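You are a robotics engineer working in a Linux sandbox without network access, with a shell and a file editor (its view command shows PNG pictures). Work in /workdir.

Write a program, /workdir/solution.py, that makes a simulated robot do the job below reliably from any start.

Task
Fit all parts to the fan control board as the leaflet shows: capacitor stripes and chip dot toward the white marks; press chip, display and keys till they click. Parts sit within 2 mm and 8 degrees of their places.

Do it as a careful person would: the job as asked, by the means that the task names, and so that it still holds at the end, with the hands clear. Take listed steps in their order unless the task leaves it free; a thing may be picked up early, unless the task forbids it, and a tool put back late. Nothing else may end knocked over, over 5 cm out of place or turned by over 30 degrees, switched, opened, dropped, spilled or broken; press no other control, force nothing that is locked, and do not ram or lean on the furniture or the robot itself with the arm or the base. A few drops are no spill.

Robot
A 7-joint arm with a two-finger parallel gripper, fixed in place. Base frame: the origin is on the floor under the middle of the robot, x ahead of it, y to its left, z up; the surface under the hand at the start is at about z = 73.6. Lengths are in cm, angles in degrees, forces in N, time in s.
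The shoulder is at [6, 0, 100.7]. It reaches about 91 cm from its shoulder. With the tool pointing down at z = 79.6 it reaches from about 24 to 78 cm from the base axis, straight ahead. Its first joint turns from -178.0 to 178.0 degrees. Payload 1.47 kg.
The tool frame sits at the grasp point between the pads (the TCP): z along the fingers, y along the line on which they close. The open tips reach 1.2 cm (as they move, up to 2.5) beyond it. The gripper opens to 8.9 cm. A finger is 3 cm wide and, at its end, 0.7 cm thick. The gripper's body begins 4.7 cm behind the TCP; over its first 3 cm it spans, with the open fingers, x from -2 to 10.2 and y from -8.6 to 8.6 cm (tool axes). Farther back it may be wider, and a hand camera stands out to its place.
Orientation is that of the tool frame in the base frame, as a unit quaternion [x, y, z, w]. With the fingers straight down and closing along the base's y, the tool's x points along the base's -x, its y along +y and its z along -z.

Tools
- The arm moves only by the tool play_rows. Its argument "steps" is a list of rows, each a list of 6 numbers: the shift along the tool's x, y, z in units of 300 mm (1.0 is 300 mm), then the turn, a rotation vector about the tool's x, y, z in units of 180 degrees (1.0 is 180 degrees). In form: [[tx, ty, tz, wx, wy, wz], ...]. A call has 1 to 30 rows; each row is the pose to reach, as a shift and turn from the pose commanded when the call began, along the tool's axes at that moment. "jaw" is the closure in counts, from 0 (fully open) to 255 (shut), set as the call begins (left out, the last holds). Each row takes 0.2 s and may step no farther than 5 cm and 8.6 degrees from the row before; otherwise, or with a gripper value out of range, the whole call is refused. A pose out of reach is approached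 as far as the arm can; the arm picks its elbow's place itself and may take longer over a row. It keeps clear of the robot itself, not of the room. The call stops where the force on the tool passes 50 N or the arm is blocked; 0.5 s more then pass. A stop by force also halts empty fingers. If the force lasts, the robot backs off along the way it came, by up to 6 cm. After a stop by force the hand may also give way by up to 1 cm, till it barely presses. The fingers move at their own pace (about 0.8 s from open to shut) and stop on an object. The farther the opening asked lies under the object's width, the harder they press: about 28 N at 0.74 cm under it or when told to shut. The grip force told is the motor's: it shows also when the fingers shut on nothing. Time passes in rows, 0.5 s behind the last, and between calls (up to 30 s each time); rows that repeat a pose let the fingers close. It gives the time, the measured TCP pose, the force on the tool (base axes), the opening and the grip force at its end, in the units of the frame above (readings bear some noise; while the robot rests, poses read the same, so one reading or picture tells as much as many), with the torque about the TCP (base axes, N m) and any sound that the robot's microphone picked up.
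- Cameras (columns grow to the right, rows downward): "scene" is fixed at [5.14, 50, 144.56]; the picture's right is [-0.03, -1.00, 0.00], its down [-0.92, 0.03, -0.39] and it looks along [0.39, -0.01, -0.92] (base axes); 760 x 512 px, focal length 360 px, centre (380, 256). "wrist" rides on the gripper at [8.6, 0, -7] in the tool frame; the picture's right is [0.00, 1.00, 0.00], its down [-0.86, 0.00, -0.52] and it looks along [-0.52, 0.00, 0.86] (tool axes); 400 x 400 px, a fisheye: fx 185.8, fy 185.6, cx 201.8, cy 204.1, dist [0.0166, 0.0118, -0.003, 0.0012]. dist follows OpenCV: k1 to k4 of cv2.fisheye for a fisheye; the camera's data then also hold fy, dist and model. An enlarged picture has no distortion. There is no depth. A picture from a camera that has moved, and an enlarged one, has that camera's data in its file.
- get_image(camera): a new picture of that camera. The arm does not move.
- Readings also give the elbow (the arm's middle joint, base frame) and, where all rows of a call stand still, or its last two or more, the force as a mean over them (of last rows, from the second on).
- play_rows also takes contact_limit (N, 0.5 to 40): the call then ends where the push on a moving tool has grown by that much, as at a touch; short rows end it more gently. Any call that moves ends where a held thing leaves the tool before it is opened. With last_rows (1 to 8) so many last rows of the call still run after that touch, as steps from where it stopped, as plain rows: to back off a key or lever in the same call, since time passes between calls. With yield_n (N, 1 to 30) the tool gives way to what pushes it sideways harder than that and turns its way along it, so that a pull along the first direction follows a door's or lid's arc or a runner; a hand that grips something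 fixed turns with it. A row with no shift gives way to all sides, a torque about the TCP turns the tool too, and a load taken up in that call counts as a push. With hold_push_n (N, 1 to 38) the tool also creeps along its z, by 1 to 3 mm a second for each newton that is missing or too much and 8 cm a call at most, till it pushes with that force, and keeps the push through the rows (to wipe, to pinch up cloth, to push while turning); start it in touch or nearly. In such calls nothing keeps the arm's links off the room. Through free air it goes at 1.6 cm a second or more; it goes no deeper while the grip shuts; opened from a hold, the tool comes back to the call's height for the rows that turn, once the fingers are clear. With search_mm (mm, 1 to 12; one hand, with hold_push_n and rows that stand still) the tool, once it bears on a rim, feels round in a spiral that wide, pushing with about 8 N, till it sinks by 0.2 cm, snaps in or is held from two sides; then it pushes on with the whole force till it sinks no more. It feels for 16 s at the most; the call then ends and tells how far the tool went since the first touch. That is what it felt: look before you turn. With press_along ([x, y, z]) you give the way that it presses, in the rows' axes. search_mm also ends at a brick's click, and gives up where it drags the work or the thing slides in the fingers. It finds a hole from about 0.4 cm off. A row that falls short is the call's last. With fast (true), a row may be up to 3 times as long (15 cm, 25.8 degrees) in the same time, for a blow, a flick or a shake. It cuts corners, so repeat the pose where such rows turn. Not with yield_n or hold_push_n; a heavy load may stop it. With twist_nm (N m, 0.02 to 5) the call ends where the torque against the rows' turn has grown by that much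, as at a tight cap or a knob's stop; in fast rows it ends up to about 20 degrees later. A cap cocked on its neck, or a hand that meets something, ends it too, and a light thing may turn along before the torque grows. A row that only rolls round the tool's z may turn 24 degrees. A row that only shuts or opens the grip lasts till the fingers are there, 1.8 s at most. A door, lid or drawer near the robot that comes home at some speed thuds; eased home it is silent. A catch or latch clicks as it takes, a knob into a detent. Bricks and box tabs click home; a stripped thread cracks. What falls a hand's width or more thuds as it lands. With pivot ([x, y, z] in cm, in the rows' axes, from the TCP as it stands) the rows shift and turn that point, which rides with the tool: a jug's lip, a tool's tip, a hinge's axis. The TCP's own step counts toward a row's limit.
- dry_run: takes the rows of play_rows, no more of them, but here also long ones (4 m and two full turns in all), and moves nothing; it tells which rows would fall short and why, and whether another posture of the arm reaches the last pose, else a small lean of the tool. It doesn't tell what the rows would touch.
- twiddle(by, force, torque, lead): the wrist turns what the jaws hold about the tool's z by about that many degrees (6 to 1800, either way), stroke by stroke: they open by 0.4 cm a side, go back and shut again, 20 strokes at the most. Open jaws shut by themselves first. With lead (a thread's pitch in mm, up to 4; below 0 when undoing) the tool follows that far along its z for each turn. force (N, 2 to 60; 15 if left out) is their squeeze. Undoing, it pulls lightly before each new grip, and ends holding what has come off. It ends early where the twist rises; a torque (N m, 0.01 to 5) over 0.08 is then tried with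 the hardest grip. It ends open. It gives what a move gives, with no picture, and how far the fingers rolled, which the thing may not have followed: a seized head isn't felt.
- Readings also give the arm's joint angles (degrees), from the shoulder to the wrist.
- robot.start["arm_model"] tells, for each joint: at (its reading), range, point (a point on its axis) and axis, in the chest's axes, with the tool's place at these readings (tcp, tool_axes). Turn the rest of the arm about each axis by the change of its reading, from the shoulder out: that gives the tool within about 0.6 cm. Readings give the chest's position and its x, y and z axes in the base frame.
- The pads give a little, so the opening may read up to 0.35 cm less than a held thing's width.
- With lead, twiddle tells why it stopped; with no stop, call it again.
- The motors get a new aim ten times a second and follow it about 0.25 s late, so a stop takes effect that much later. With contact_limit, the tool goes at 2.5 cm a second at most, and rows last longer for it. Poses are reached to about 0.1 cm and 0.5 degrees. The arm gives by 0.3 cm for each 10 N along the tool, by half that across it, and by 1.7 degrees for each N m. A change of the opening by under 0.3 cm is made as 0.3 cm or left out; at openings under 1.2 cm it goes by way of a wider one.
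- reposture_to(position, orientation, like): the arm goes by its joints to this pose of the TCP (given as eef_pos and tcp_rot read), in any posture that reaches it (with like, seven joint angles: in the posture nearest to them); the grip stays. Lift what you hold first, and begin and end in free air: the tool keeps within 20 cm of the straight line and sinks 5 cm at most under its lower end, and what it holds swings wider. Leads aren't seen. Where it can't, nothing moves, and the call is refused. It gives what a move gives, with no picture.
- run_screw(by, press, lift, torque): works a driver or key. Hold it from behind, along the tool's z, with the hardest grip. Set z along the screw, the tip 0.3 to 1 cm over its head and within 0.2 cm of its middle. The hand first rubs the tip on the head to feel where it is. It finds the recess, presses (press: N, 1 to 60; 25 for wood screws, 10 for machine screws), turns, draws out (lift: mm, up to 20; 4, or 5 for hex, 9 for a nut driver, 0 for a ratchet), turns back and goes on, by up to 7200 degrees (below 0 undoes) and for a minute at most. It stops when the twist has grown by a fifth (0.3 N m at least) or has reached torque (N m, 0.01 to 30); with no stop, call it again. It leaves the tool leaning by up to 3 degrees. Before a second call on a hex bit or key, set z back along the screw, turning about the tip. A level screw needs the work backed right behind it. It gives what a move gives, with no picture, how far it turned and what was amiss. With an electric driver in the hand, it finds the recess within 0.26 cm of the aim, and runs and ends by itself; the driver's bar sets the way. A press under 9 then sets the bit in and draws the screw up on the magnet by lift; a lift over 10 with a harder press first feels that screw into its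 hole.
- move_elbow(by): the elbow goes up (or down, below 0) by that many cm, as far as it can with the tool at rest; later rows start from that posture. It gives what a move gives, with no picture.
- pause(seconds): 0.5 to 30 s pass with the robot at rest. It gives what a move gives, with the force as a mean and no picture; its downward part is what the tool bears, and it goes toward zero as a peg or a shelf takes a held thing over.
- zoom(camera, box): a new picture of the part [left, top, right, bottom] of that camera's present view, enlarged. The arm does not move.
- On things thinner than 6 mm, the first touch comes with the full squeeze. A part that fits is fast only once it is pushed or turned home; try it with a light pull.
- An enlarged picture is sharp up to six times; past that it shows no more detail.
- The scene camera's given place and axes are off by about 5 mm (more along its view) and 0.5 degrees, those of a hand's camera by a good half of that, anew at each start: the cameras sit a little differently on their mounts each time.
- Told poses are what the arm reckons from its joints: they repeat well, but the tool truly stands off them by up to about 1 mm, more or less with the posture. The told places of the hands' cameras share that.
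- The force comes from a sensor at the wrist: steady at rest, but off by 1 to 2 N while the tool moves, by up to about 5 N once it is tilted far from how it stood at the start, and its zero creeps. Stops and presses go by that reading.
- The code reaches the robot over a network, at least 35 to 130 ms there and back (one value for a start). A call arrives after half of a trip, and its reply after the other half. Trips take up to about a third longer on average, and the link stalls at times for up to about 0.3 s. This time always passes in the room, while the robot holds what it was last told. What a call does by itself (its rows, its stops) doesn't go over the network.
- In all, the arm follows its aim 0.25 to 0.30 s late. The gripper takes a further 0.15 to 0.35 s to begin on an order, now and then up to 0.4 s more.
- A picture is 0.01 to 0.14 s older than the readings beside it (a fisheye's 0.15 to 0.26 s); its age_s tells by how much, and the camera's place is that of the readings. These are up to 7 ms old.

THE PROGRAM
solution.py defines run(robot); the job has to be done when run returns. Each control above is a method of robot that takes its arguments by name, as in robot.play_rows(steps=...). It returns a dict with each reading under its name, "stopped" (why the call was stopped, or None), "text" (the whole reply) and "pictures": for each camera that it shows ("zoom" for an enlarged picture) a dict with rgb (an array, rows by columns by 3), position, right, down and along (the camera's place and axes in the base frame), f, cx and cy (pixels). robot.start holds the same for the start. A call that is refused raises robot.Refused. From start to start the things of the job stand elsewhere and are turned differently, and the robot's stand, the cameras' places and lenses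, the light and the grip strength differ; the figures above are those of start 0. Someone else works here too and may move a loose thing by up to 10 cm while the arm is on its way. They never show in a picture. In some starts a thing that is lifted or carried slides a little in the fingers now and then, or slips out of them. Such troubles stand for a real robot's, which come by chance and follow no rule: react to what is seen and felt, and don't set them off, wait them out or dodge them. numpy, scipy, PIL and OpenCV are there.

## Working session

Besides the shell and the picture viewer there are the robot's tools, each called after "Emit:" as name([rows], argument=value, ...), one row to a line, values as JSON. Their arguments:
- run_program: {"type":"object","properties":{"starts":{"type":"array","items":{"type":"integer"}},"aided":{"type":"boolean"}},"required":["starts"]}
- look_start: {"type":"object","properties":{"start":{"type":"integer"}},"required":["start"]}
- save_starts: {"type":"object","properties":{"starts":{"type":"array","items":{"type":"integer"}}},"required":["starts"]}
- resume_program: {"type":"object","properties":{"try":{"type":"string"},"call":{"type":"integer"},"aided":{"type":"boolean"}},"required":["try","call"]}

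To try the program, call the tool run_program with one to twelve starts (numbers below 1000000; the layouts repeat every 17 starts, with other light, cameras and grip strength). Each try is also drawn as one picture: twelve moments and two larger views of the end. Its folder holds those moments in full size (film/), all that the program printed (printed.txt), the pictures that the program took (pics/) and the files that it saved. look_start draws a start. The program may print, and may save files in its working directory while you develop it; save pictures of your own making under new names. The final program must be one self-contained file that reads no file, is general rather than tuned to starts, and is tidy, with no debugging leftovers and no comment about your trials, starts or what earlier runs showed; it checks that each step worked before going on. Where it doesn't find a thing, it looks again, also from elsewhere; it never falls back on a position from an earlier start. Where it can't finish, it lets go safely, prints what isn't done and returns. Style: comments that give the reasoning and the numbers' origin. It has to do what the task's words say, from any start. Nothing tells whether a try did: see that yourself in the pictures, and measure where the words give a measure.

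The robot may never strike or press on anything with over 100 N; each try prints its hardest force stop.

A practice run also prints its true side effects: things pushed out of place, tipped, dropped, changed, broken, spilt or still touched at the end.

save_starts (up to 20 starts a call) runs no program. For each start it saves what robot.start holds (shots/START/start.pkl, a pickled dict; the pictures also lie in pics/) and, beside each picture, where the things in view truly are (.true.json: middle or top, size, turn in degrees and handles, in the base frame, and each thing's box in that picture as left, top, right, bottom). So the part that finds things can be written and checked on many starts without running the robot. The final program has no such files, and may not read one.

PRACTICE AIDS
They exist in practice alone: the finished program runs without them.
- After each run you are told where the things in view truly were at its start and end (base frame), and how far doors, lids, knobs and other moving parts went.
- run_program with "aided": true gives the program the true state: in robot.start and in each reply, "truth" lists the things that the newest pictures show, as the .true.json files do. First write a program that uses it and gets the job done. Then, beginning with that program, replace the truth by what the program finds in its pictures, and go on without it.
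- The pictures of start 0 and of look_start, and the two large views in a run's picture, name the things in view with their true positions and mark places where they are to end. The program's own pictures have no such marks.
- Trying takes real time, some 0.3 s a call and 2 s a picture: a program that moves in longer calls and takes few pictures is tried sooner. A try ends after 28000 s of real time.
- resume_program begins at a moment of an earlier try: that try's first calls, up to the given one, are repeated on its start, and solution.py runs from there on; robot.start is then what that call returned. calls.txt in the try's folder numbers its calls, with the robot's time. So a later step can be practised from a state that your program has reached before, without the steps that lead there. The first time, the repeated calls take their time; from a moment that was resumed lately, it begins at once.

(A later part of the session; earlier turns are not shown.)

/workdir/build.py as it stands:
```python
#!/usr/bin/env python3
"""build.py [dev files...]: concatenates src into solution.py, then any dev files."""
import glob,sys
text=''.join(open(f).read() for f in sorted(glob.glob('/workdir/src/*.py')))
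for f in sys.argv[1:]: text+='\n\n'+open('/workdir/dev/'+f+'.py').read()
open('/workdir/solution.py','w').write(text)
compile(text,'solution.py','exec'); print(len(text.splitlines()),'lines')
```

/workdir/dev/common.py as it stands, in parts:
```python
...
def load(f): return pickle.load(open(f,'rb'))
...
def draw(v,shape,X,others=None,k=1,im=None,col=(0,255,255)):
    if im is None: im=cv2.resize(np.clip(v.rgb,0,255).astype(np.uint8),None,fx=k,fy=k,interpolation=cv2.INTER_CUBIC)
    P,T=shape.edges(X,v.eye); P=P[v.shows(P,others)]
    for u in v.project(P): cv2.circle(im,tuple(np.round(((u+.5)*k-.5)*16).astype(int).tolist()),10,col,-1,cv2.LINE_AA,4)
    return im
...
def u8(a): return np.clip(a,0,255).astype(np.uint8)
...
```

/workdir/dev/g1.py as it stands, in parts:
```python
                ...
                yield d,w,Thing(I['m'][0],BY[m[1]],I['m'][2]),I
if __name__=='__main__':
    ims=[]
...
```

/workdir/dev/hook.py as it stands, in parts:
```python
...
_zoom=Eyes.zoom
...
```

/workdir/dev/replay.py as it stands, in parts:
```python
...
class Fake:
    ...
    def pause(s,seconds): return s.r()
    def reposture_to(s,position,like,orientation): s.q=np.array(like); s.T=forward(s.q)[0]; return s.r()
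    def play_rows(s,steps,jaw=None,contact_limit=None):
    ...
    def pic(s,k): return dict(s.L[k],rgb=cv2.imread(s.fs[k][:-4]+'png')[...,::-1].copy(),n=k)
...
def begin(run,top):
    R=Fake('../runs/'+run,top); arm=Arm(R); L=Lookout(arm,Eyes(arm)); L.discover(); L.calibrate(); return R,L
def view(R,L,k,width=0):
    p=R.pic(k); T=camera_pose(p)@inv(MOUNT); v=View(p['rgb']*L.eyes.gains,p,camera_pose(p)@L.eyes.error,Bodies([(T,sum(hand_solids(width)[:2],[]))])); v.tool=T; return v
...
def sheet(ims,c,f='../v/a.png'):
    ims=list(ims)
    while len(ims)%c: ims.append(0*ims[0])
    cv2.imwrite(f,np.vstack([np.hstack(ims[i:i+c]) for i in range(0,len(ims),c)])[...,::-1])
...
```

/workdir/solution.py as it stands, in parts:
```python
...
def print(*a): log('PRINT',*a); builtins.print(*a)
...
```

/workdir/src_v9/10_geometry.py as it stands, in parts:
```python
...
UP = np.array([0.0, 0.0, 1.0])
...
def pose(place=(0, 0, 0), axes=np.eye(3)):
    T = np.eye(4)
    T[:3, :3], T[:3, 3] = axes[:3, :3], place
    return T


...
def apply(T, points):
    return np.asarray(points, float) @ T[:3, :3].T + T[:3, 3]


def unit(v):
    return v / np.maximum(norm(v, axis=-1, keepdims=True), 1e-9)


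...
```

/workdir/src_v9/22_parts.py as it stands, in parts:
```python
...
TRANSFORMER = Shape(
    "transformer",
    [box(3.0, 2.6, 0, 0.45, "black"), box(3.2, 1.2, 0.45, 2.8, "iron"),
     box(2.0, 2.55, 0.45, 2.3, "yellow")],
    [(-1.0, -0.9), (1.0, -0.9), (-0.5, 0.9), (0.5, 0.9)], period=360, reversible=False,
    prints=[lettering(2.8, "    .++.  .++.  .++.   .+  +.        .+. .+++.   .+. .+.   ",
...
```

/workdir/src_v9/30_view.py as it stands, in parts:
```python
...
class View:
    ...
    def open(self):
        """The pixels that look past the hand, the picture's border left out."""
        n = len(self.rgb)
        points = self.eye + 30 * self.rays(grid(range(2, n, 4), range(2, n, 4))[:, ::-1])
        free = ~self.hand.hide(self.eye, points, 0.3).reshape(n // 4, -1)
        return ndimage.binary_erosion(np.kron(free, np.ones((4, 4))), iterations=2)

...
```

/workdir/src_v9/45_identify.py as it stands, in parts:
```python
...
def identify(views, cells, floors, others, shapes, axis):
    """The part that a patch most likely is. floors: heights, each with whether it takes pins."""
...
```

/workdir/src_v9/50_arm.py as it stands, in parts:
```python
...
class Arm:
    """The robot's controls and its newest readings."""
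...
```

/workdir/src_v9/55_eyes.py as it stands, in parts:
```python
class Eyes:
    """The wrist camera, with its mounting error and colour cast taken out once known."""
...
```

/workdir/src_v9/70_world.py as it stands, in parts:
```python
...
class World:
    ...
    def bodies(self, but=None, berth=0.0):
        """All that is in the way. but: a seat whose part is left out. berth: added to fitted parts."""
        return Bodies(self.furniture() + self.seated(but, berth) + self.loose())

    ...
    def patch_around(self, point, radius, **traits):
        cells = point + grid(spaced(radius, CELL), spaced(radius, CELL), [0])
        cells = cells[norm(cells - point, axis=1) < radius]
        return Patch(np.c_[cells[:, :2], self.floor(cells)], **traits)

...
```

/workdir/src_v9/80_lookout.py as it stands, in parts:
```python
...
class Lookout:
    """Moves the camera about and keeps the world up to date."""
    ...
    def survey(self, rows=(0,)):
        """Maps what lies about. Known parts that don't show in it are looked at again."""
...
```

Emit:
run_program(starts=[11,28,45,62], aided=true)

```text
start 11: the program ran to its end; ended at 112 s after 84 calls; force stops 0; side effects: none; picture: runs/043_start11/film.png
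truly, at the start (base frame, cm): fan control board middle [39.4, 49.1, 76.1], turned -45.0 degrees; round buzzer middle [23.6, 76.8, 75.8], turned -135.0 degrees; terminal strip middle [15.3, 69.5, 76.0], turned -45.0 degrees; blue relay middle [19.1, 73.3, 76.0], turned -45.0 degrees; blue relay middle [22.8, 69.5, 76.0], turned -45.0 degrees; blue relay middle [26.6, 65.8, 76.0], turned -45.0 degrees; small purple capacitor middle [59.8, 32.4, 76.2], turned 135.0 degrees; small purple capacitor middle [63.6, 28.7, 76.2], turned -45.0 degrees; tall brown capacitor middle [54.7, 41.2, 74.9], turned 40.0 degrees; tall brown capacitor middle [56.1, 36.2, 76.5], turned 135.0 degrees; yellow filter capacitor middle [6.2, 78.4, 74.6], turned 106.0 degrees; copper choke middle [34.4, 66.0, 74.9], turned 83.0 degrees; finned board cooler middle [37.7, 26.3, 74.9], turned -58.0 degrees; grey motor capacitor middle [44.0, 32.6, 74.8], turned -46.0 degrees; small transformer middle [2.2, 72.2, 75.7], turned 17.0 degrees; long chip middle [22.8, 62.0, 75.5], turned -45.0 degrees
truly, at the end (base frame, cm): fan control board middle [39.4, 49.1, 76.1], turned -45.0 degrees; terminal strip middle [14.9, 67.0, 76.0], turned -41.0 degrees; blue relay middle [22.5, 67.7, 76.0], turned -43.0 degrees; blue relay middle [26.6, 64.3, 76.0], turned -40.0 degrees; small purple capacitor middle [59.8, 32.4, 76.2], turned 135.0 degrees; small purple capacitor middle [63.6, 28.7, 76.2], turned -45.0 degrees; tall brown capacitor middle [54.7, 41.2, 74.9], turned 40.0 degrees; tall brown capacitor middle [56.1, 36.2, 76.5], turned 135.0 degrees; yellow filter capacitor middle [6.2, 78.4, 74.6], turned 106.0 degrees; copper choke middle [34.4, 66.0, 74.9], turned 83.0 degrees; finned board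 cooler middle [37.7, 26.3, 74.9], turned -58.0 degrees; grey motor capacitor middle [44.0, 32.6, 74.8], turned -46.0 degrees; small transformer middle [2.2, 72.2, 75.7], turned 17.0 degrees; long chip middle [23.1, 60.2, 75.5], turned -39.0 degrees; two-digit display middle [19.0, 63.5, 75.7], turned -40.0 degrees; red key cap middle [25.6, 44.4, 74.6], turned -37.0 degrees
CRASH

start 28: the program ran to its end; ended at 118 s after 96 calls; force stops 0; side effects: none; picture: runs/043_start28/film.png
truly, at the start (base frame, cm): fan control board middle [39.4, 49.1, 76.1], turned -45.0 degrees; round buzzer middle [23.6, 76.8, 75.8], turned -135.0 degrees; terminal strip middle [15.3, 69.5, 76.0], turned -45.0 degrees; blue relay middle [19.1, 73.3, 76.0], turned -45.0 degrees; blue relay middle [22.8, 69.5, 76.0], turned -45.0 degrees; blue relay middle [26.6, 65.8, 76.0], turned -45.0 degrees; small purple capacitor middle [59.8, 32.4, 76.2], turned 135.0 degrees; small purple capacitor middle [63.6, 28.7, 76.2], turned -45.0 degrees; tall brown capacitor middle [54.7, 41.2, 74.9], turned 40.0 degrees; tall brown capacitor middle [56.1, 36.2, 76.5], turned 135.0 degrees; yellow filter capacitor middle [6.2, 78.4, 74.6], turned 106.0 degrees; copper choke middle [34.4, 66.0, 74.8], turned 83.0 degrees; finned board cooler middle [37.7, 26.3, 74.9], turned -58.0 degrees; grey motor capacitor middle [44.0, 32.6, 74.8], turned -46.0 degrees; small transformer middle [2.2, 72.2, 75.7], turned 17.0 degrees; long chip middle [22.8, 62.0, 75.5], turned -45.0 degrees
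truly, at the end (base frame, cm): fan control board middle [39.4, 49.1, 76.1], turned -45.0 degrees; terminal strip middle [15.2, 67.0, 76.0], turned -39.0 degrees; blue relay middle [26.9, 64.5, 76.0], turned -39.0 degrees; small purple capacitor middle [59.8, 32.4, 76.2], turned 135.0 degrees; small purple capacitor middle [63.6, 28.7, 76.2], turned -45.0 degrees; tall brown capacitor middle [54.7, 41.2, 74.9], turned 40.0 degrees; tall brown capacitor middle [56.1, 36.2, 76.5], turned 135.0 degrees; yellow filter capacitor middle [6.2, 78.4, 74.6], turned 106.0 degrees; copper choke middle [34.4, 66.0, 74.8], turned 83.0 degrees; finned board cooler middle [37.7, 26.3, 74.9], turned -58.0 degrees; grey motor capacitor middle [44.0, 32.6, 74.8], turned -46.0 degrees; small transformer middle [2.2, 72.2, 75.7], turned 17.0 degrees; red key cap middle [25.6, 44.4, 74.6], turned -37.0 degrees; cream key cap middle [52.3, 32.4, 76.0], turned -45.0 degrees; cream key cap middle [56.0, 28.6, 76.0], turned -45.0 degrees; cream key cap middle [59.7, 24.8, 76.0], turned -45.0 degrees
CRASH

start 45: the program ran to its end; ended at 108 s after 86 calls; force stops 0; side effects: none; picture: runs/043_start45/film.png
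truly, at the start (base frame, cm): fan control board middle [39.4, 49.1, 75.3], turned -45.0 degrees; round buzzer middle [23.6, 76.8, 75.1], turned -135.0 degrees; terminal strip middle [15.3, 69.5, 75.2], turned -45.0 degrees; blue relay middle [19.1, 73.3, 75.2], turned -45.0 degrees; blue relay middle [22.8, 69.5, 75.2], turned -45.0 degrees; blue relay middle [26.6, 65.8, 75.2], turned -45.0 degrees; small purple capacitor middle [59.8, 32.4, 75.5], turned 135.0 degrees; small purple capacitor middle [63.6, 28.7, 75.5], turned -45.0 degrees; tall brown capacitor middle [54.7, 41.2, 74.1], turned 40.0 degrees; tall brown capacitor middle [56.1, 36.2, 75.8], turned 135.0 degrees; yellow filter capacitor middle [6.2, 78.4, 73.9], turned 106.0 degrees; copper choke middle [34.4, 66.0, 74.1], turned 83.0 degrees; finned board cooler middle [37.7, 26.3, 74.1], turned -58.0 degrees; grey motor capacitor middle [44.0, 32.6, 74.0], turned -46.0 degrees; small transformer middle [2.2, 72.2, 75.0], turned 17.0 degrees; long chip middle [22.8, 62.0, 74.8], turned -45.0 degrees
truly, at the end (base frame, cm): fan control board middle [39.4, 49.1, 75.3], turned -45.0 degrees; blue relay middle [22.8, 68.3, 75.2], turned -40.0 degrees; blue relay middle [26.8, 65.0, 75.2], turned -39.0 degrees; small purple capacitor middle [59.8, 32.4, 75.5], turned 135.0 degrees; small purple capacitor middle [63.6, 28.7, 75.5], turned -45.0 degrees; tall brown capacitor middle [54.7, 41.2, 74.1], turned 40.0 degrees; tall brown capacitor middle [56.1, 36.2, 75.8], turned 135.0 degrees; yellow filter capacitor middle [6.2, 78.4, 73.9], turned 106.0 degrees; copper choke middle [34.4, 66.0, 74.1], turned 83.0 degrees; finned board cooler middle [37.7, 26.3, 74.1], turned -58.0 degrees; grey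 motor capacitor middle [44.0, 32.6, 74.0], turned -46.0 degrees; small transformer middle [2.2, 72.2, 75.0], turned 17.0 degrees; long chip middle [23.4, 60.8, 74.8], turned -40.0 degrees; two-digit display middle [19.3, 64.2, 75.0], turned -40.0 degrees; red key cap middle [25.6, 44.4, 73.9], turned -37.0 degrees; cream key cap middle [52.3, 32.4, 75.3], turned -45.0 degrees
CRASH

start 62: the program ran to its end; ended at 106 s after 76 calls; force stops 0; side effects: none; picture: runs/043_start62/film.png
truly, at the start (base frame, cm): fan control board middle [39.4, 49.1, 75.7], turned -45.0 degrees; round buzzer middle [23.6, 76.8, 75.4], turned -135.0 degrees; terminal strip middle [15.3, 69.5, 75.6], turned -45.0 degrees; blue relay middle [19.1, 73.3, 75.6], turned -45.0 degrees; blue relay middle [22.8, 69.5, 75.6], turned -45.0 degrees; blue relay middle [26.6, 65.8, 75.6], turned -45.0 degrees; small purple capacitor middle [59.8, 32.4, 75.8], turned 135.0 degrees; small purple capacitor middle [63.6, 28.7, 75.8], turned -45.0 degrees; tall brown capacitor middle [54.7, 41.2, 74.5], turned 40.0 degrees; tall brown capacitor middle [56.1, 36.2, 76.1], turned 135.0 degrees; yellow filter capacitor middle [6.2, 78.4, 74.2], turned 106.0 degrees; copper choke middle [34.4, 66.0, 74.4], turned 83.0 degrees; finned board cooler middle [37.7, 26.3, 74.5], turned -58.0 degrees; grey motor capacitor middle [44.0, 32.6, 74.4], turned -46.0 degrees; small transformer middle [2.2, 72.2, 75.3], turned 17.0 degrees; long chip middle [22.8, 62.0, 75.1], turned -45.0 degrees
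truly, at the end (base frame, cm): fan control board middle [39.4, 49.1, 75.7], turned -45.0 degrees; terminal strip middle [15.6, 67.9, 75.6], turned -40.0 degrees; blue relay middle [23.1, 68.6, 75.6], turned -40.0 degrees; blue relay middle [27.2, 65.2, 75.6], turned -40.0 degrees; small purple capacitor middle [59.8, 32.4, 75.8], turned 135.0 degrees; small purple capacitor middle [63.6, 28.7, 75.8], turned -45.0 degrees; tall brown capacitor middle [54.7, 41.2, 74.5], turned 40.0 degrees; tall brown capacitor middle [56.1, 36.2, 76.1], turned 135.0 degrees; yellow filter capacitor middle [6.2, 78.4, 74.2], turned 106.0 degrees; copper choke middle [34.4, 66.0, 74.4], turned 83.0 degrees; finned board cooler middle [37.7, 26.3, 74.5], turned -58.0 degrees; grey motor capacitor middle [44.0, 32.6, 74.4], turned -46.0 degrees; small transformer middle [2.2, 72.2, 75.3], turned 17.0 degrees; long chip middle [23.8, 61.0, 75.1], turned -39.0 degrees; two-digit display middle [19.6, 64.4, 75.3], turned -40.0 degrees; red key cap middle [25.6, 44.4, 74.2], turned -37.0 degrees
CRASH
```

```bash
cd /workdir && for n in 11 28 45 62; do echo "== $n"; sed '/Traceback/,$d' runs/043_start$n/log.txt | grep -v -E " id |camera|board|touch" | cut -c1-170; tail -6 runs/043_start$n/log.txt | grep -E "Error|Trouble|Setback"; done; python3 - <<'E'
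import glob,os,cv2,numpy as np
ims=[]
for n in (11,28,45,62):
    fs=sorted(glob.glob(f'runs/043_start{n}/pics/*_zoom.png'),key=lambda f:int(os.path.basename(f).split('_')[0]))[-6:]
    for f in fs:
        im=cv2.resize(cv2.imread(f),(220,220),interpolation=cv2.INTER_AREA); cv2.putText(im,f'{n} {os.path.basename(f)[:3]}',(3,16),0,.5,(255,0,0),2); ims.append(im)
c=6
cv2.imwrite('v/a.png',np.vstack([np.hstack(ims[i:i+c]) for i in range(0,len(ims),c)]))
E
```

```text
== 11
[51 66s/85 v19]   lever 6.38 44 lean 20.0 [0.97 0.26 0.  ]
[55 73s/92 v20]   confirm [0.   0.05 0.  ] rate 0.61 T[-0.07 -0.1  -0.03] tilt 0/0 yaw -131
[64 86s/153 v21]    up 8.0 [-0. -1.  8.] 1.67 T[-0.32 -0.59 -0.04] tilt 5/8 yaw -127 [23.4, 76.4, 75.9]
[69 92s/190 v22]    open 4.0 [-0. -0.  1.] 2.31 T[-0.41 -0.87 -0.05] tilt 0/4 yaw -127 [23.2, 75.9, 75.8]
[71 95s/204 v22]     play_rows heard None stopped stopped in row 2: the held thing left the tool; the commanded pose is now the measured one
[76 100s/229 v23]    up 8.0 [-0.  2.  7.] 0.0 T[-1.05 -1.84  0.09] tilt 0/9 yaw -126 [22.7, 75.2, 75.8]
[81 107s/243 v23]   draw -0.13
    raise Trouble("it slipped out of the fingers")
<run_path>.Trouble: it slipped out of the fingers
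== 28
[51 62s/80 v19]   lever 6.34 44 lean 20.0 [0.97 0.26 0.  ]
[55 69s/87 v20]   confirm [0.01 0.07 0.  ] rate 0.6 T[ 0.04 -0.06  0.03] tilt 0/0 yaw -131
[64 81s/140 v21]    up 6.0 [-0. -1.  8.] 1.71 T[-0.11 -0.31 -0.08] tilt 2/6 yaw -128 [23.5, 76.7, 75.8]
[69 87s/187 v22]    open 2.0 [ 0. -0.  0.] 2.41 T[-0.12 -0.56 -0.01] tilt 0/2 yaw -126 [23.4, 76.3, 75.8]
[76 94s/256 v23]    up 6.0 [0. 0. 8.] 1.68 T[-0.33 -0.84 -0.09] tilt 2/6 yaw -127 [23.3, 76.2, 75.8]
[81 100s/286 v24]    open 2.0 [ 0. -0.  0.] 2.32 T[-0.41 -0.89 -0.01] tilt 0/3 yaw -124 [23.1, 76.0, 75.8]
[88 108s/338 v25]    up 6.0 [0. 2. 7.] 0.0 T[-0.99 -1.72  0.1 ] tilt 0/6 yaw -125 [22.6, 75.3, 75.8]
[89 109s/341 v25]     play_rows heard None stopped stopped in row 1: the held thing left the tool; the commanded pose is now the measured one
[93 114s/348 v25]   draw 0.01
    raise Trouble("it slipped out of the fingers")
<run_path>.Trouble: it slipped out of the fingers
== 45
[51 62s/79 v19]   lever 6.38 44 lean 20.0 [0.97 0.26 0.  ]
[55 69s/86 v20]   confirm [0.04 0.06 0.  ] rate 0.62 T[-0.01 -0.14  0.01] tilt 0/0 yaw -18
[65 82s/169 v21]    up 8.0 [ 0.  2. 23.] 1.68 T[-0.31 -0.71 -0.14] tilt 6/8 yaw -15 [23.9, 76.8, 75.1]
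[70 87s/214 v22]    open 4.0 [-0.  0.  1.] 2.32 T[-0.46 -0.97 -0.04] tilt 0/4 yaw -15 [23.6, 76.2, 75.1]
[75 94s/269 v22]     play_rows heard None stopped stopped in row 3: the held thing left the tool; the commanded pose is now the measured one
[78 97s/280 v23]    up 8.0 [0. 1. 3.] 0.0 T[-1.1  -1.41  0.11] tilt 0/9 yaw -13 [23.0, 75.8, 75.1]
[83 104s/295 v23]   draw 0.25
    raise Trouble("it slipped out of the fingers")
<run_path>.Trouble: it slipped out of the fingers
== 62
[51 70s/85 v19]   lever 6.42 44 lean 20.0 [0.97 0.26 0.  ]
[55 77s/92 v20]   confirm [ 0.01 -0.02  0.  ] rate 0.54 T[ 0.04 -0.12 -0.08] tilt 0/0 yaw -131
[65 91s/193 v21]    up 8.0 [ 0.  2. 22.] 1.68 T[-0.33 -0.8  -0.16] tilt 6/8 yaw -129 [23.8, 76.8, 75.5]
[68 94s/214 v22]    on 12.0 [-0.  2. 25.] 0.0 T[-1.02 -1.68 -0.35] tilt 0/12 yaw -126 [23.3, 76.0, 75.4]
[69 95s/219 v22]     play_rows heard None stopped stopped in row 1: the held thing left the tool; the commanded pose is now the measured one
[73 101s/228 v22]   draw -0.09
    raise Trouble("it slipped out of the fingers")
<run_path>.Trouble: it slipped out of the fingers
```

View /workdir/v/a.png

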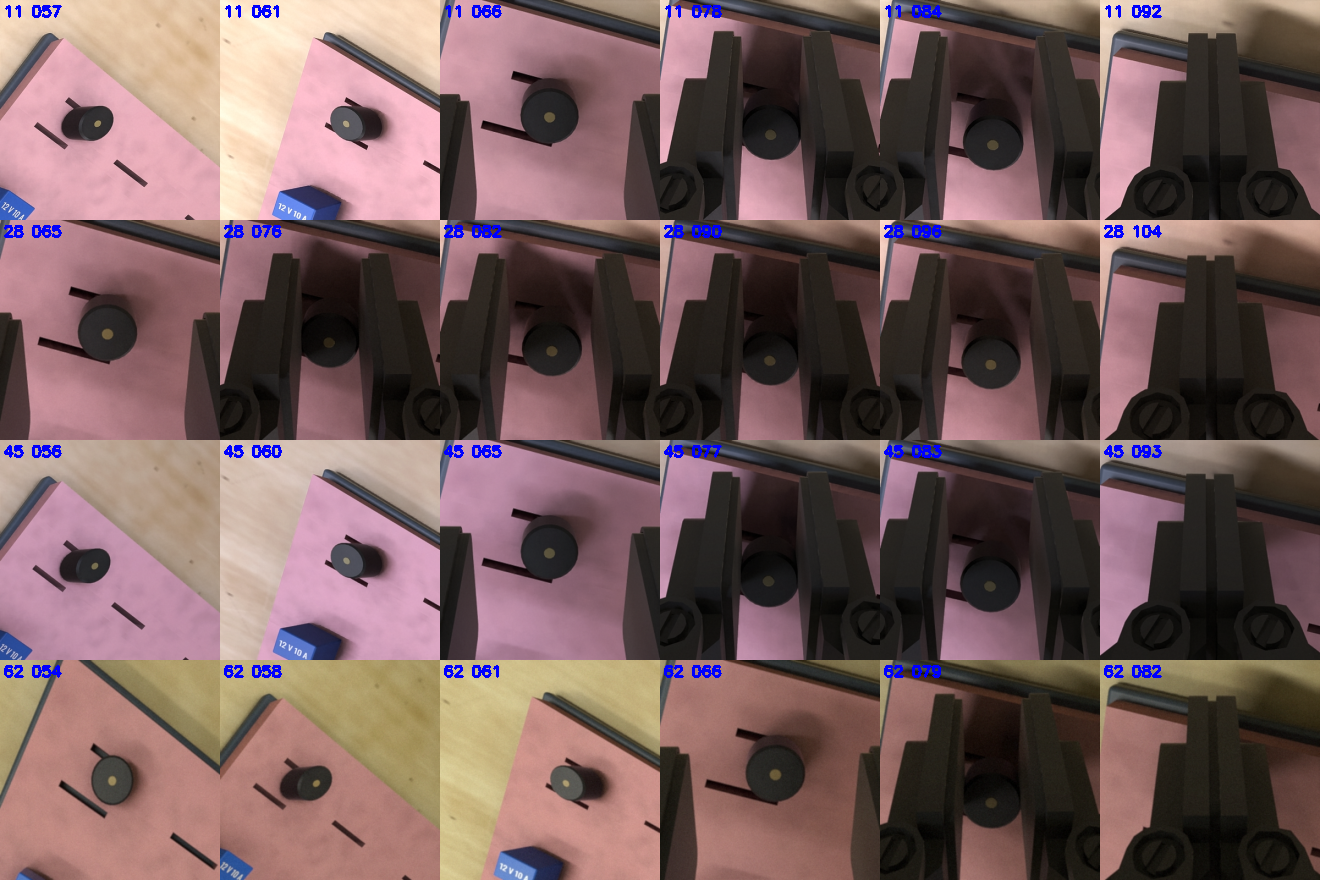

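```bash
cd /workdir && python3 build.py && diff solution.py solution_v9.py; cd dev && python3 - <<'E'
from replay import *
R=Fake('../runs/042_start143',0); n=len(R.L); print(n); ims=[]
for k in range(n-400,n,2):
    im=cv2.resize(R.pic(k)['rgb'],(78,78),interpolation=cv2.INTER_AREA); cv2.putText(im,f"{k}",(2,10),0,.35,(0,0,255),1); ims.append(im)
sheet(ims,20)
E
```

```text
2889 lines
567,568c567
<         # The shoulder follows from the rest; with the upper arm upright, its joints are ambiguous.
<         strain[np.abs(q - like)[:, 3:].max(1) > 35] = np.inf
---
>         strain[np.abs(q - like).max(1) > 35] = np.inf
727
```

View /workdir/v/a.png

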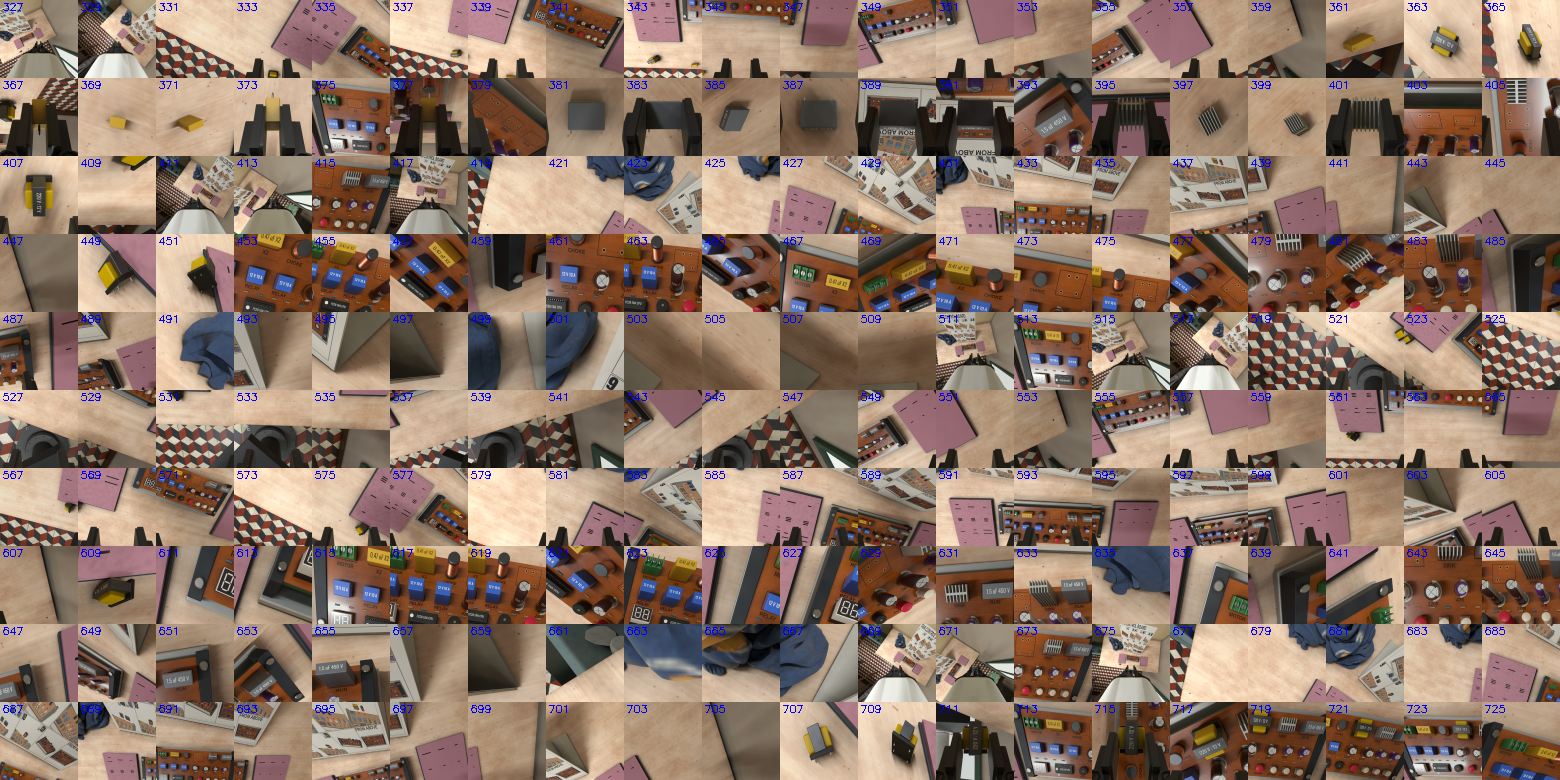

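```bash
cd /workdir && sed -n 1,229p src/45_identify.py; cd dev; cat > b3.py <<'E'
from replay import *
def setup(run):
    f=f'/tmp/{run}.pk'; R=Fake('../runs/'+run,0)
    if not os.path.exists(f):
        P=np.array([l['position'] for l in R.L]); k=next(k for k in range(10,99) if np.ptp(P[k:k+6],axis=0).max()<.05)
        R,L=begin(run,P[k,2]-38+3.2); L.survey(); w=L.world; pickle.dump((L.eyes.error,L.eyes.gains,w.pads,w.board,w.leaflet,w.table),open(f,'wb'))
    arm=Arm(R); L=Lookout(arm,Eyes(arm)); L.eyes.error,L.eyes.gains,*a=load(f); L.world=World(*a); return R,L
def meet(V):
    A=np.zeros((3,3)); b=np.zeros(3)
    for v in V:
        d=unit(v.camera[:3,:3]@[(200-v.lens['cx'])/v.lens['f'],(200-v.lens['cy'])/v.lens['f'],1]); M=np.eye(3)-np.outer(d,d); A+=M; b+=M@v.eye
    return np.linalg.solve(A,b)
if __name__=='__main__':
    R,L=setup('042_start143'); w=L.world; ims=[]
    for vs in ((449,450,451),(608,609,610),(707,708,709)):
        V=[view(R,L,k,3.9) for k in vs]; pa=w.patch_around(meet(V),2.0)
        floors=[(h,h>w.table[2,3]+1) for h in np.unique(pa.cells[:,2].round(3))]
        t=time.time(); m=identify(V,pa.cells,floors,w.bodies(),[TRANSFORMER],UP)
        print(vs,round(time.time()-t,1),m.score,*((m.way_is_clear,apply(m.pose,m.shape.middle),m.pose[:3,2]) if m.shape else ()))
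        ims+=[cv2.resize(draw(v,m.shape,m.pose) if m.shape else u8(v.rgb),(300,300),interpolation=cv2.INTER_AREA) for v in V]
    sheet(ims,3)
E
python3 b3.py
```

```text
# ---------------------------------------------------------------------------
# Telling which part lies somewhere, and how
# ---------------------------------------------------------------------------

# Each colour's tones (brightness against the picture's median) and their spreads.
COLOURS = {
    "black": ((-1.0, 0.02, 0.02), (0.35, 0.06, 0.10)),
    "iron": ((-0.7, 0.05, -0.03), (0.40, 0.10, 0.13)),
    "grey": ((-0.4, -0.01, 0.07), (0.33, 0.05, 0.07)),
    "glass": ((-0.4, 0.03, 0.05), (0.60, 0.06, 0.07)),
    "metal": ((-0.35, 0.01, -0.01), (0.50, 0.06, 0.08)),
    "silver": ((0.15, 0.0, 0.04), (0.30, 0.06, 0.08)),
    "white": ((0.1, 0.05, -0.03), (0.35, 0.08, 0.07)),
    "red": ((-0.7, 1.02, -0.04), (0.38, 0.27, 0.45)),
    "copper": ((-1.25, 0.76, -0.6), (0.45, 0.22, 0.40)),
    "brown": ((-1.08, 0.30, -0.14), (0.35, 0.12, 0.19)),
    "yellow": ((-0.35, 0.16, -0.9), (0.40, 0.11, 0.30)),
    "green": ((-0.75, -0.55, -0.38), (0.40, 0.20, 0.16)),
    "blue": ((-0.42, -0.42, 0.55), (0.40, 0.26, 0.16)),
    "purple": ((-0.8, 0.40, 0.52), (0.35, 0.16, 0.20)),
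}
SURE, LIKELY = 0.48, 0.36  # parts score over 0.5; knots, print and folds of cloth under 0.35
SEATED = 0.22  # among its neighbours on the board a part scores over 0.3, an empty seat 0.1
Match = namedtuple("Match", "score shape pose way_is_clear", defaults=[False])


def likeness(found, colours):
    """From 1 where tones are those of the named colours, to 0."""
    mean, spread = np.array([COLOURS[name] for name in colours]).transpose(1, 0, 2)
    misses = (np.maximum(found, [-9, -9, -1.15]) - mean) / spread  # a deep yellow has no blue at all
    return 1 / (1 + ((misses ** 2).sum(-1) / 5) ** 3)


def colour_support(shape, X, views, others):
    found = [np.zeros(1)]
    for view in views:
        points, colours = shape.skin(X, view.eye)
        seen = view.shows(points, others)
        if seen.any():
            found.append(likeness(view.tones_at(points[seen]), colours[seen]))
    return np.concatenate(found).mean()


def print_support(shape, X, views, others):
    """How well the shades on the part agree with its marks: summed correlations."""
    score = 0.0
    for view, (points, shades, faint, par) in product(views, shape.prints):
        seen = (view.shows(apply(X, points), others)
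                & ~shape.bodies.hide(apply(inv(X), view.eye), points, -0.02))
        if seen.sum() > 10:
            found = view.tones_at(apply(X, points[seen]))[:, 0]
            expected = shades[seen] - shades[seen].mean()
            agreement = np.mean(found * expected) / np.hypot(found.std(), faint)
            score += (agreement - par * expected.std()) / shades.std()
    return score


def pin_support(shape, X, views, others):
    """Above zero if the pins show where they should, below if they are missing there."""
    score = 0.0
    for view, pin in product(views, shape.pins):
        points = pin.centre + np.outer(np.linspace(-0.2, 0.15, 6), UP)
        hidden = shape.bodies.hide(apply(inv(X), view.eye), points, 0.06)
        points = apply(X, points)
        aside = np.cross(X[:3, 2], unit(points[0] - view.eye))  # short for a pin seen end on
        left, on, right = sample(view.streaks, view.project(
            points + np.outer([-0.15, 0, 0.15], unit(aside))[:, None]))
        seen = view.shows(points, others) & ~hidden
        score += np.mean((on - np.minimum(left, right) - 0.2) * seen) * norm(aside)
    return score


def aligned(shape, X, views, others):
    """The views, each shifted to fit the part: the arm's told poses are off by up to 0.1 cm."""
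    views = [copy(view) for view in views]
    for view in views:
        sight = rot(swing(UP, X[:3, 3] - view.eye + 1e-3))
        Y = refine(shape, X, [view], [0.1, 0.1, 0.001, 0.01, 0.01, 0.01], sight, others, 0.07)
        view.set_camera(pose((X - Y)[:3, 3]) @ view.camera)
    return views


def way_round(shape, X, views, others, hard_floor, axis):
    """The likeliest of the poses that have the same outline, and whether it clearly leads.

    axis: the way in which the part's top is expected to point.
    """
    def merit(Y):
        return pin_support(shape, Y, views, others) + print_support(shape, Y, views, others)

    if shape.round and shape.pins and 0.3 < X[2, 2] < 0.95:
        # Tipped, it stands on its rim and both pins.
        return X @ spin(heading(X[2]) + 90), True
    step = 90 if shape is RELAY else 180 if shape.reversible else 360  # a relay is as high as wide
    flips = [X @ pose(shape.middle, turns(0, a)) @ pose(-shape.middle) for a in range(0, 360, step)]
    flips = [Y for Y in flips if apply(Y, UP * shape.foot)[2] > hard_floor - 0.25] or flips
    rolls = range(0, shape.period or 1, 6 if shape.round else 180)
    poses = [Y @ spin(roll) for Y in flips for roll in rolls]
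    merits = np.array([merit(Y) + 0.35 * Y[:3, 2] @ axis for Y in poses])
    X = poses[merits.argmax()]
    lead = merits.max() - merits[[shape.misfit(X, Y) > 15 for Y in poses]].max(initial=-9)
    if shape.round and shape.pins:
        X = max((X @ spin(roll) for roll in np.arange(-4.5, 5, 1.5)), key=merit)
    return X, lead > 0.25 or X[2, 2] > 0.95  # upright, it shows no more from elsewhere


def stances(shape, sunk):
    """One rest for each way of lying that looks different; also with its pins sunk, if asked."""
    found = {}
    for X, _ in [(pose(), 90)] * bool(sunk) + shape.rests:
        key = np.round([X[2, 2], X[2, 3] / 2, abs(X[2, 0]) * (not shape.round)], 1)
        found.setdefault(tuple(key), X)
    return list(found.values())


class Search:
    """Slides a part's edges over views of a patch, at every yaw."""

    SCALE = 12  # pixels per cm

    def __init__(self, views, cells):
        """cells: points on the ground; the part's middle lies over one of them, or nearly."""
        self.centre = cells.mean(0) + 0.8 * UP
        slack = 0.8 if len(cells) * CELL ** 2 > 3 else 1.4  # a small patch may be just one end of it
        reach = min(np.abs(cells - self.centre)[:, :2].max() + slack, 5.0)
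        self.steps = round(reach * self.SCALE)
        steps = np.arange(-self.steps, self.steps + 1) / self.SCALE
        self.shifts = grid(-steps, steps, [0])[:, [1, 0, 2]]
        self.allowed = norm((self.centre + self.shifts[:, None] - cells)[..., :2], axis=2).min(1) < slack
        self.tones = np.array([view.tones_at(self.centre + self.shifts[self.allowed])
                               for view in views])
        self.flats = [view.from_above(self.centre, reach + 3.5, self.SCALE) for view in views]
        self.windows = []
        for flat in self.flats:
            n = len(flat.valid)
            pixels = grid(range(n), range(n))[:, ::-1].reshape(n, n, 2)
            slopes = np.array([flat.slope_across(pixels, np.tile(normal[:2], (n, 1)))
                               for normal in ring(np.arange(8) * 22.5)], np.float32) ** 2
            maps = [blur(m * flat.valid, 0.7) for m in slopes / (slopes + (4 * flat.grain) ** 2)]
            self.windows.append(np.lib.stride_tricks.sliding_window_view(
                np.array(maps), [len(steps)] * 2, (1, 2)))

    def may_be(self, shape):
        """Whether 0.15 square cm of the patch have the colour of the part's bulk."""
        colour = max(shape.solids, key=lambda solid: solid.half.prod()).colour
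        return (likeness(self.tones, [colour]) > 0.6).sum(1).mean() > 0.15 * self.SCALE ** 2

    def slide(self, shape, X):
        total = count = 0
        for flat, windows in zip(self.flats, self.windows):
            points, tangents = shape.edges(X, flat.eye)
            points, tangents = (a[::len(a) // 100 + 1] for a in (points, tangents))
            pixels = flat.project(points)
            ways = heading((flat.project(points + 0.01 * tangents) - pixels).T)
            u, v = np.clip(np.round(pixels).astype(int) - self.steps, 0, windows.shape[1] - 1).T
            total = total + windows[np.round(ways / 22.5 + 4).astype(int) % 8, v, u].sum(0)
            count += len(points)
        scores = total.ravel() * self.allowed / count
        return Match(scores.max(), shape, pose(self.shifts[scores.argmax()]) @ X)

    def matches(self, shape, floor, sunk):
        """The best rough pose for each of the part's stances."""
        for stance in stances(shape, sunk):
            span = 360 if abs(stance[2, 2]) < 0.99 else 1 if shape.round else 180
            tried = []
            for yaw in range(0, span, 9):
                X = spin(yaw) @ stance
                X[:3, 3] += [*(self.centre - apply(X, shape.middle))[:2], floor]
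                tried.append(self.slide(shape, X))
            yield max(tried, key=lambda match: match.score)


def fit_lying(shape, X, views, others):
    """A part's exact pose; it may lean on something or hang in the foam, if that fits better."""
    # The two edges of a flange, 0.3 cm apart, are easily taken for each other, and fins fit
    # anywhere along their length.
    starts = [X @ pose(UP * z) for z in ((0, -0.3, 0.3) if shape in (CHOKE, COOLER) else (0,))]
    X = max((refine(shape, Y, views, [0.3, 0.3, 0.1, 0.01, 0.01, 8], others=others) for Y in starts),
            key=lambda Y: edge_support(shape, Y, views, others))
    free = refine(shape, X, views, [0.3, 0.3, 0.3, 10, 10, 8], others=others, reach=0.15)
    better = edge_support(shape, free, views, others) > 1.1 * edge_support(shape, X, views, others)
    X = free if better and angle_between(free[2, :3], X[2, :3]) > 3 else X
    if shape.round and angle_between(X[:3, 2], UP) < 9:  # its rounded rim makes it seem to lean
        return pose(apply(X, shape.middle), turns(2, heading(X[:3, 0]))) @ pose(-shape.middle)
    return X


def rate(shape, X, views, others):
    return edge_support(shape, X, views, others) * colour_support(shape, X, views, others) ** 0.5


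def stands_right(shape, X, views, others):
    """Whether the views show a part straight in its seat, and its marks not on the wrong side."""
    Y = refine(shape, X, views, [0.15, 0.15, 0.15, 6, 6, 3], others=others, reach=0.15)
    if shape.pins and angle_between(Y[:3, 2], UP) > 5:  # what has clicked home cannot lean
        return False
    views = aligned(shape, X, views, others)
    lead = print_support(shape, X, views, others) - print_support(shape, X @ spin(180), views, others)
    return rate(shape, X, views, others) > SEATED and lead > -0.5


def buried(shape, X, others):
    """The share of a part that would lie inside other things, whose dark rims pass for parts."""
    core = shape.middle + grid(*[(-0.6, 0, 0.6)] * 3) * [*shape.half[:2], shape.height / 2]
    return np.mean(others.distance(apply(X, core) + 0.08 * UP) < 0)


def identify(views, cells, floors, others, shapes, axis):
    """The part that a patch most likely is. floors: heights, each with whether it takes pins."""
    search = Search(views, cells)
    rough = [(match, floor - 9 * sunk) for shape in filter(search.may_be, shapes)
             for floor, sunk in floors for match in search.matches(shape, floor, sunk)
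             if buried(shape, match.pose, others) < 0.3]
    # The best outline is kept whatever its colours: a stripe may yet be on the wrong side.
    rough.sort(key=lambda entry: -entry[0].score)
    rough[1:] = sorted(rough[1:], key=lambda entry: (
        -entry[0].score * colour_support(*entry[0][1:3], views, others) ** 0.5))
    found = [Match(0.0, None, None)]
    for match, hard_floor in rough[:6]:
        shape, X = match.shape, fit_lying(match.shape, match.pose, views, others)
        X, sure = way_round(shape, X, aligned(shape, X, views, others), others, hard_floor, axis)
        X = fit_lying(shape, X, views, others)
        shown = np.mean([view.shows(shape.edges(X, view.eye)[0], others).mean() for view in views])
        if shown > 0.35 and buried(shape, X, others) < 0.05:
            score = rate(shape, X, aligned(shape, X, views, others), others)
            found.append(Match(score * (0.9 if X[:3, 2] @ axis < -0.9 else 1), shape, X, sure))
    return max(found, key=lambda match: match.score)
(449, 450, 451) 2.2 0.21847454875868194 True [13.686 48.65  75.8  ] [-0.444  0.896 -0.03 ]
(608, 609, 610) 2.0 0.19654477610812532 True [13.64  48.644 75.799] [-0.434  0.901 -0.014]
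(707, 708, 709) 1.5 0.6426046840717752 True [12.2   47.497 75.983] [-0.223  0.975  0.   ]
```

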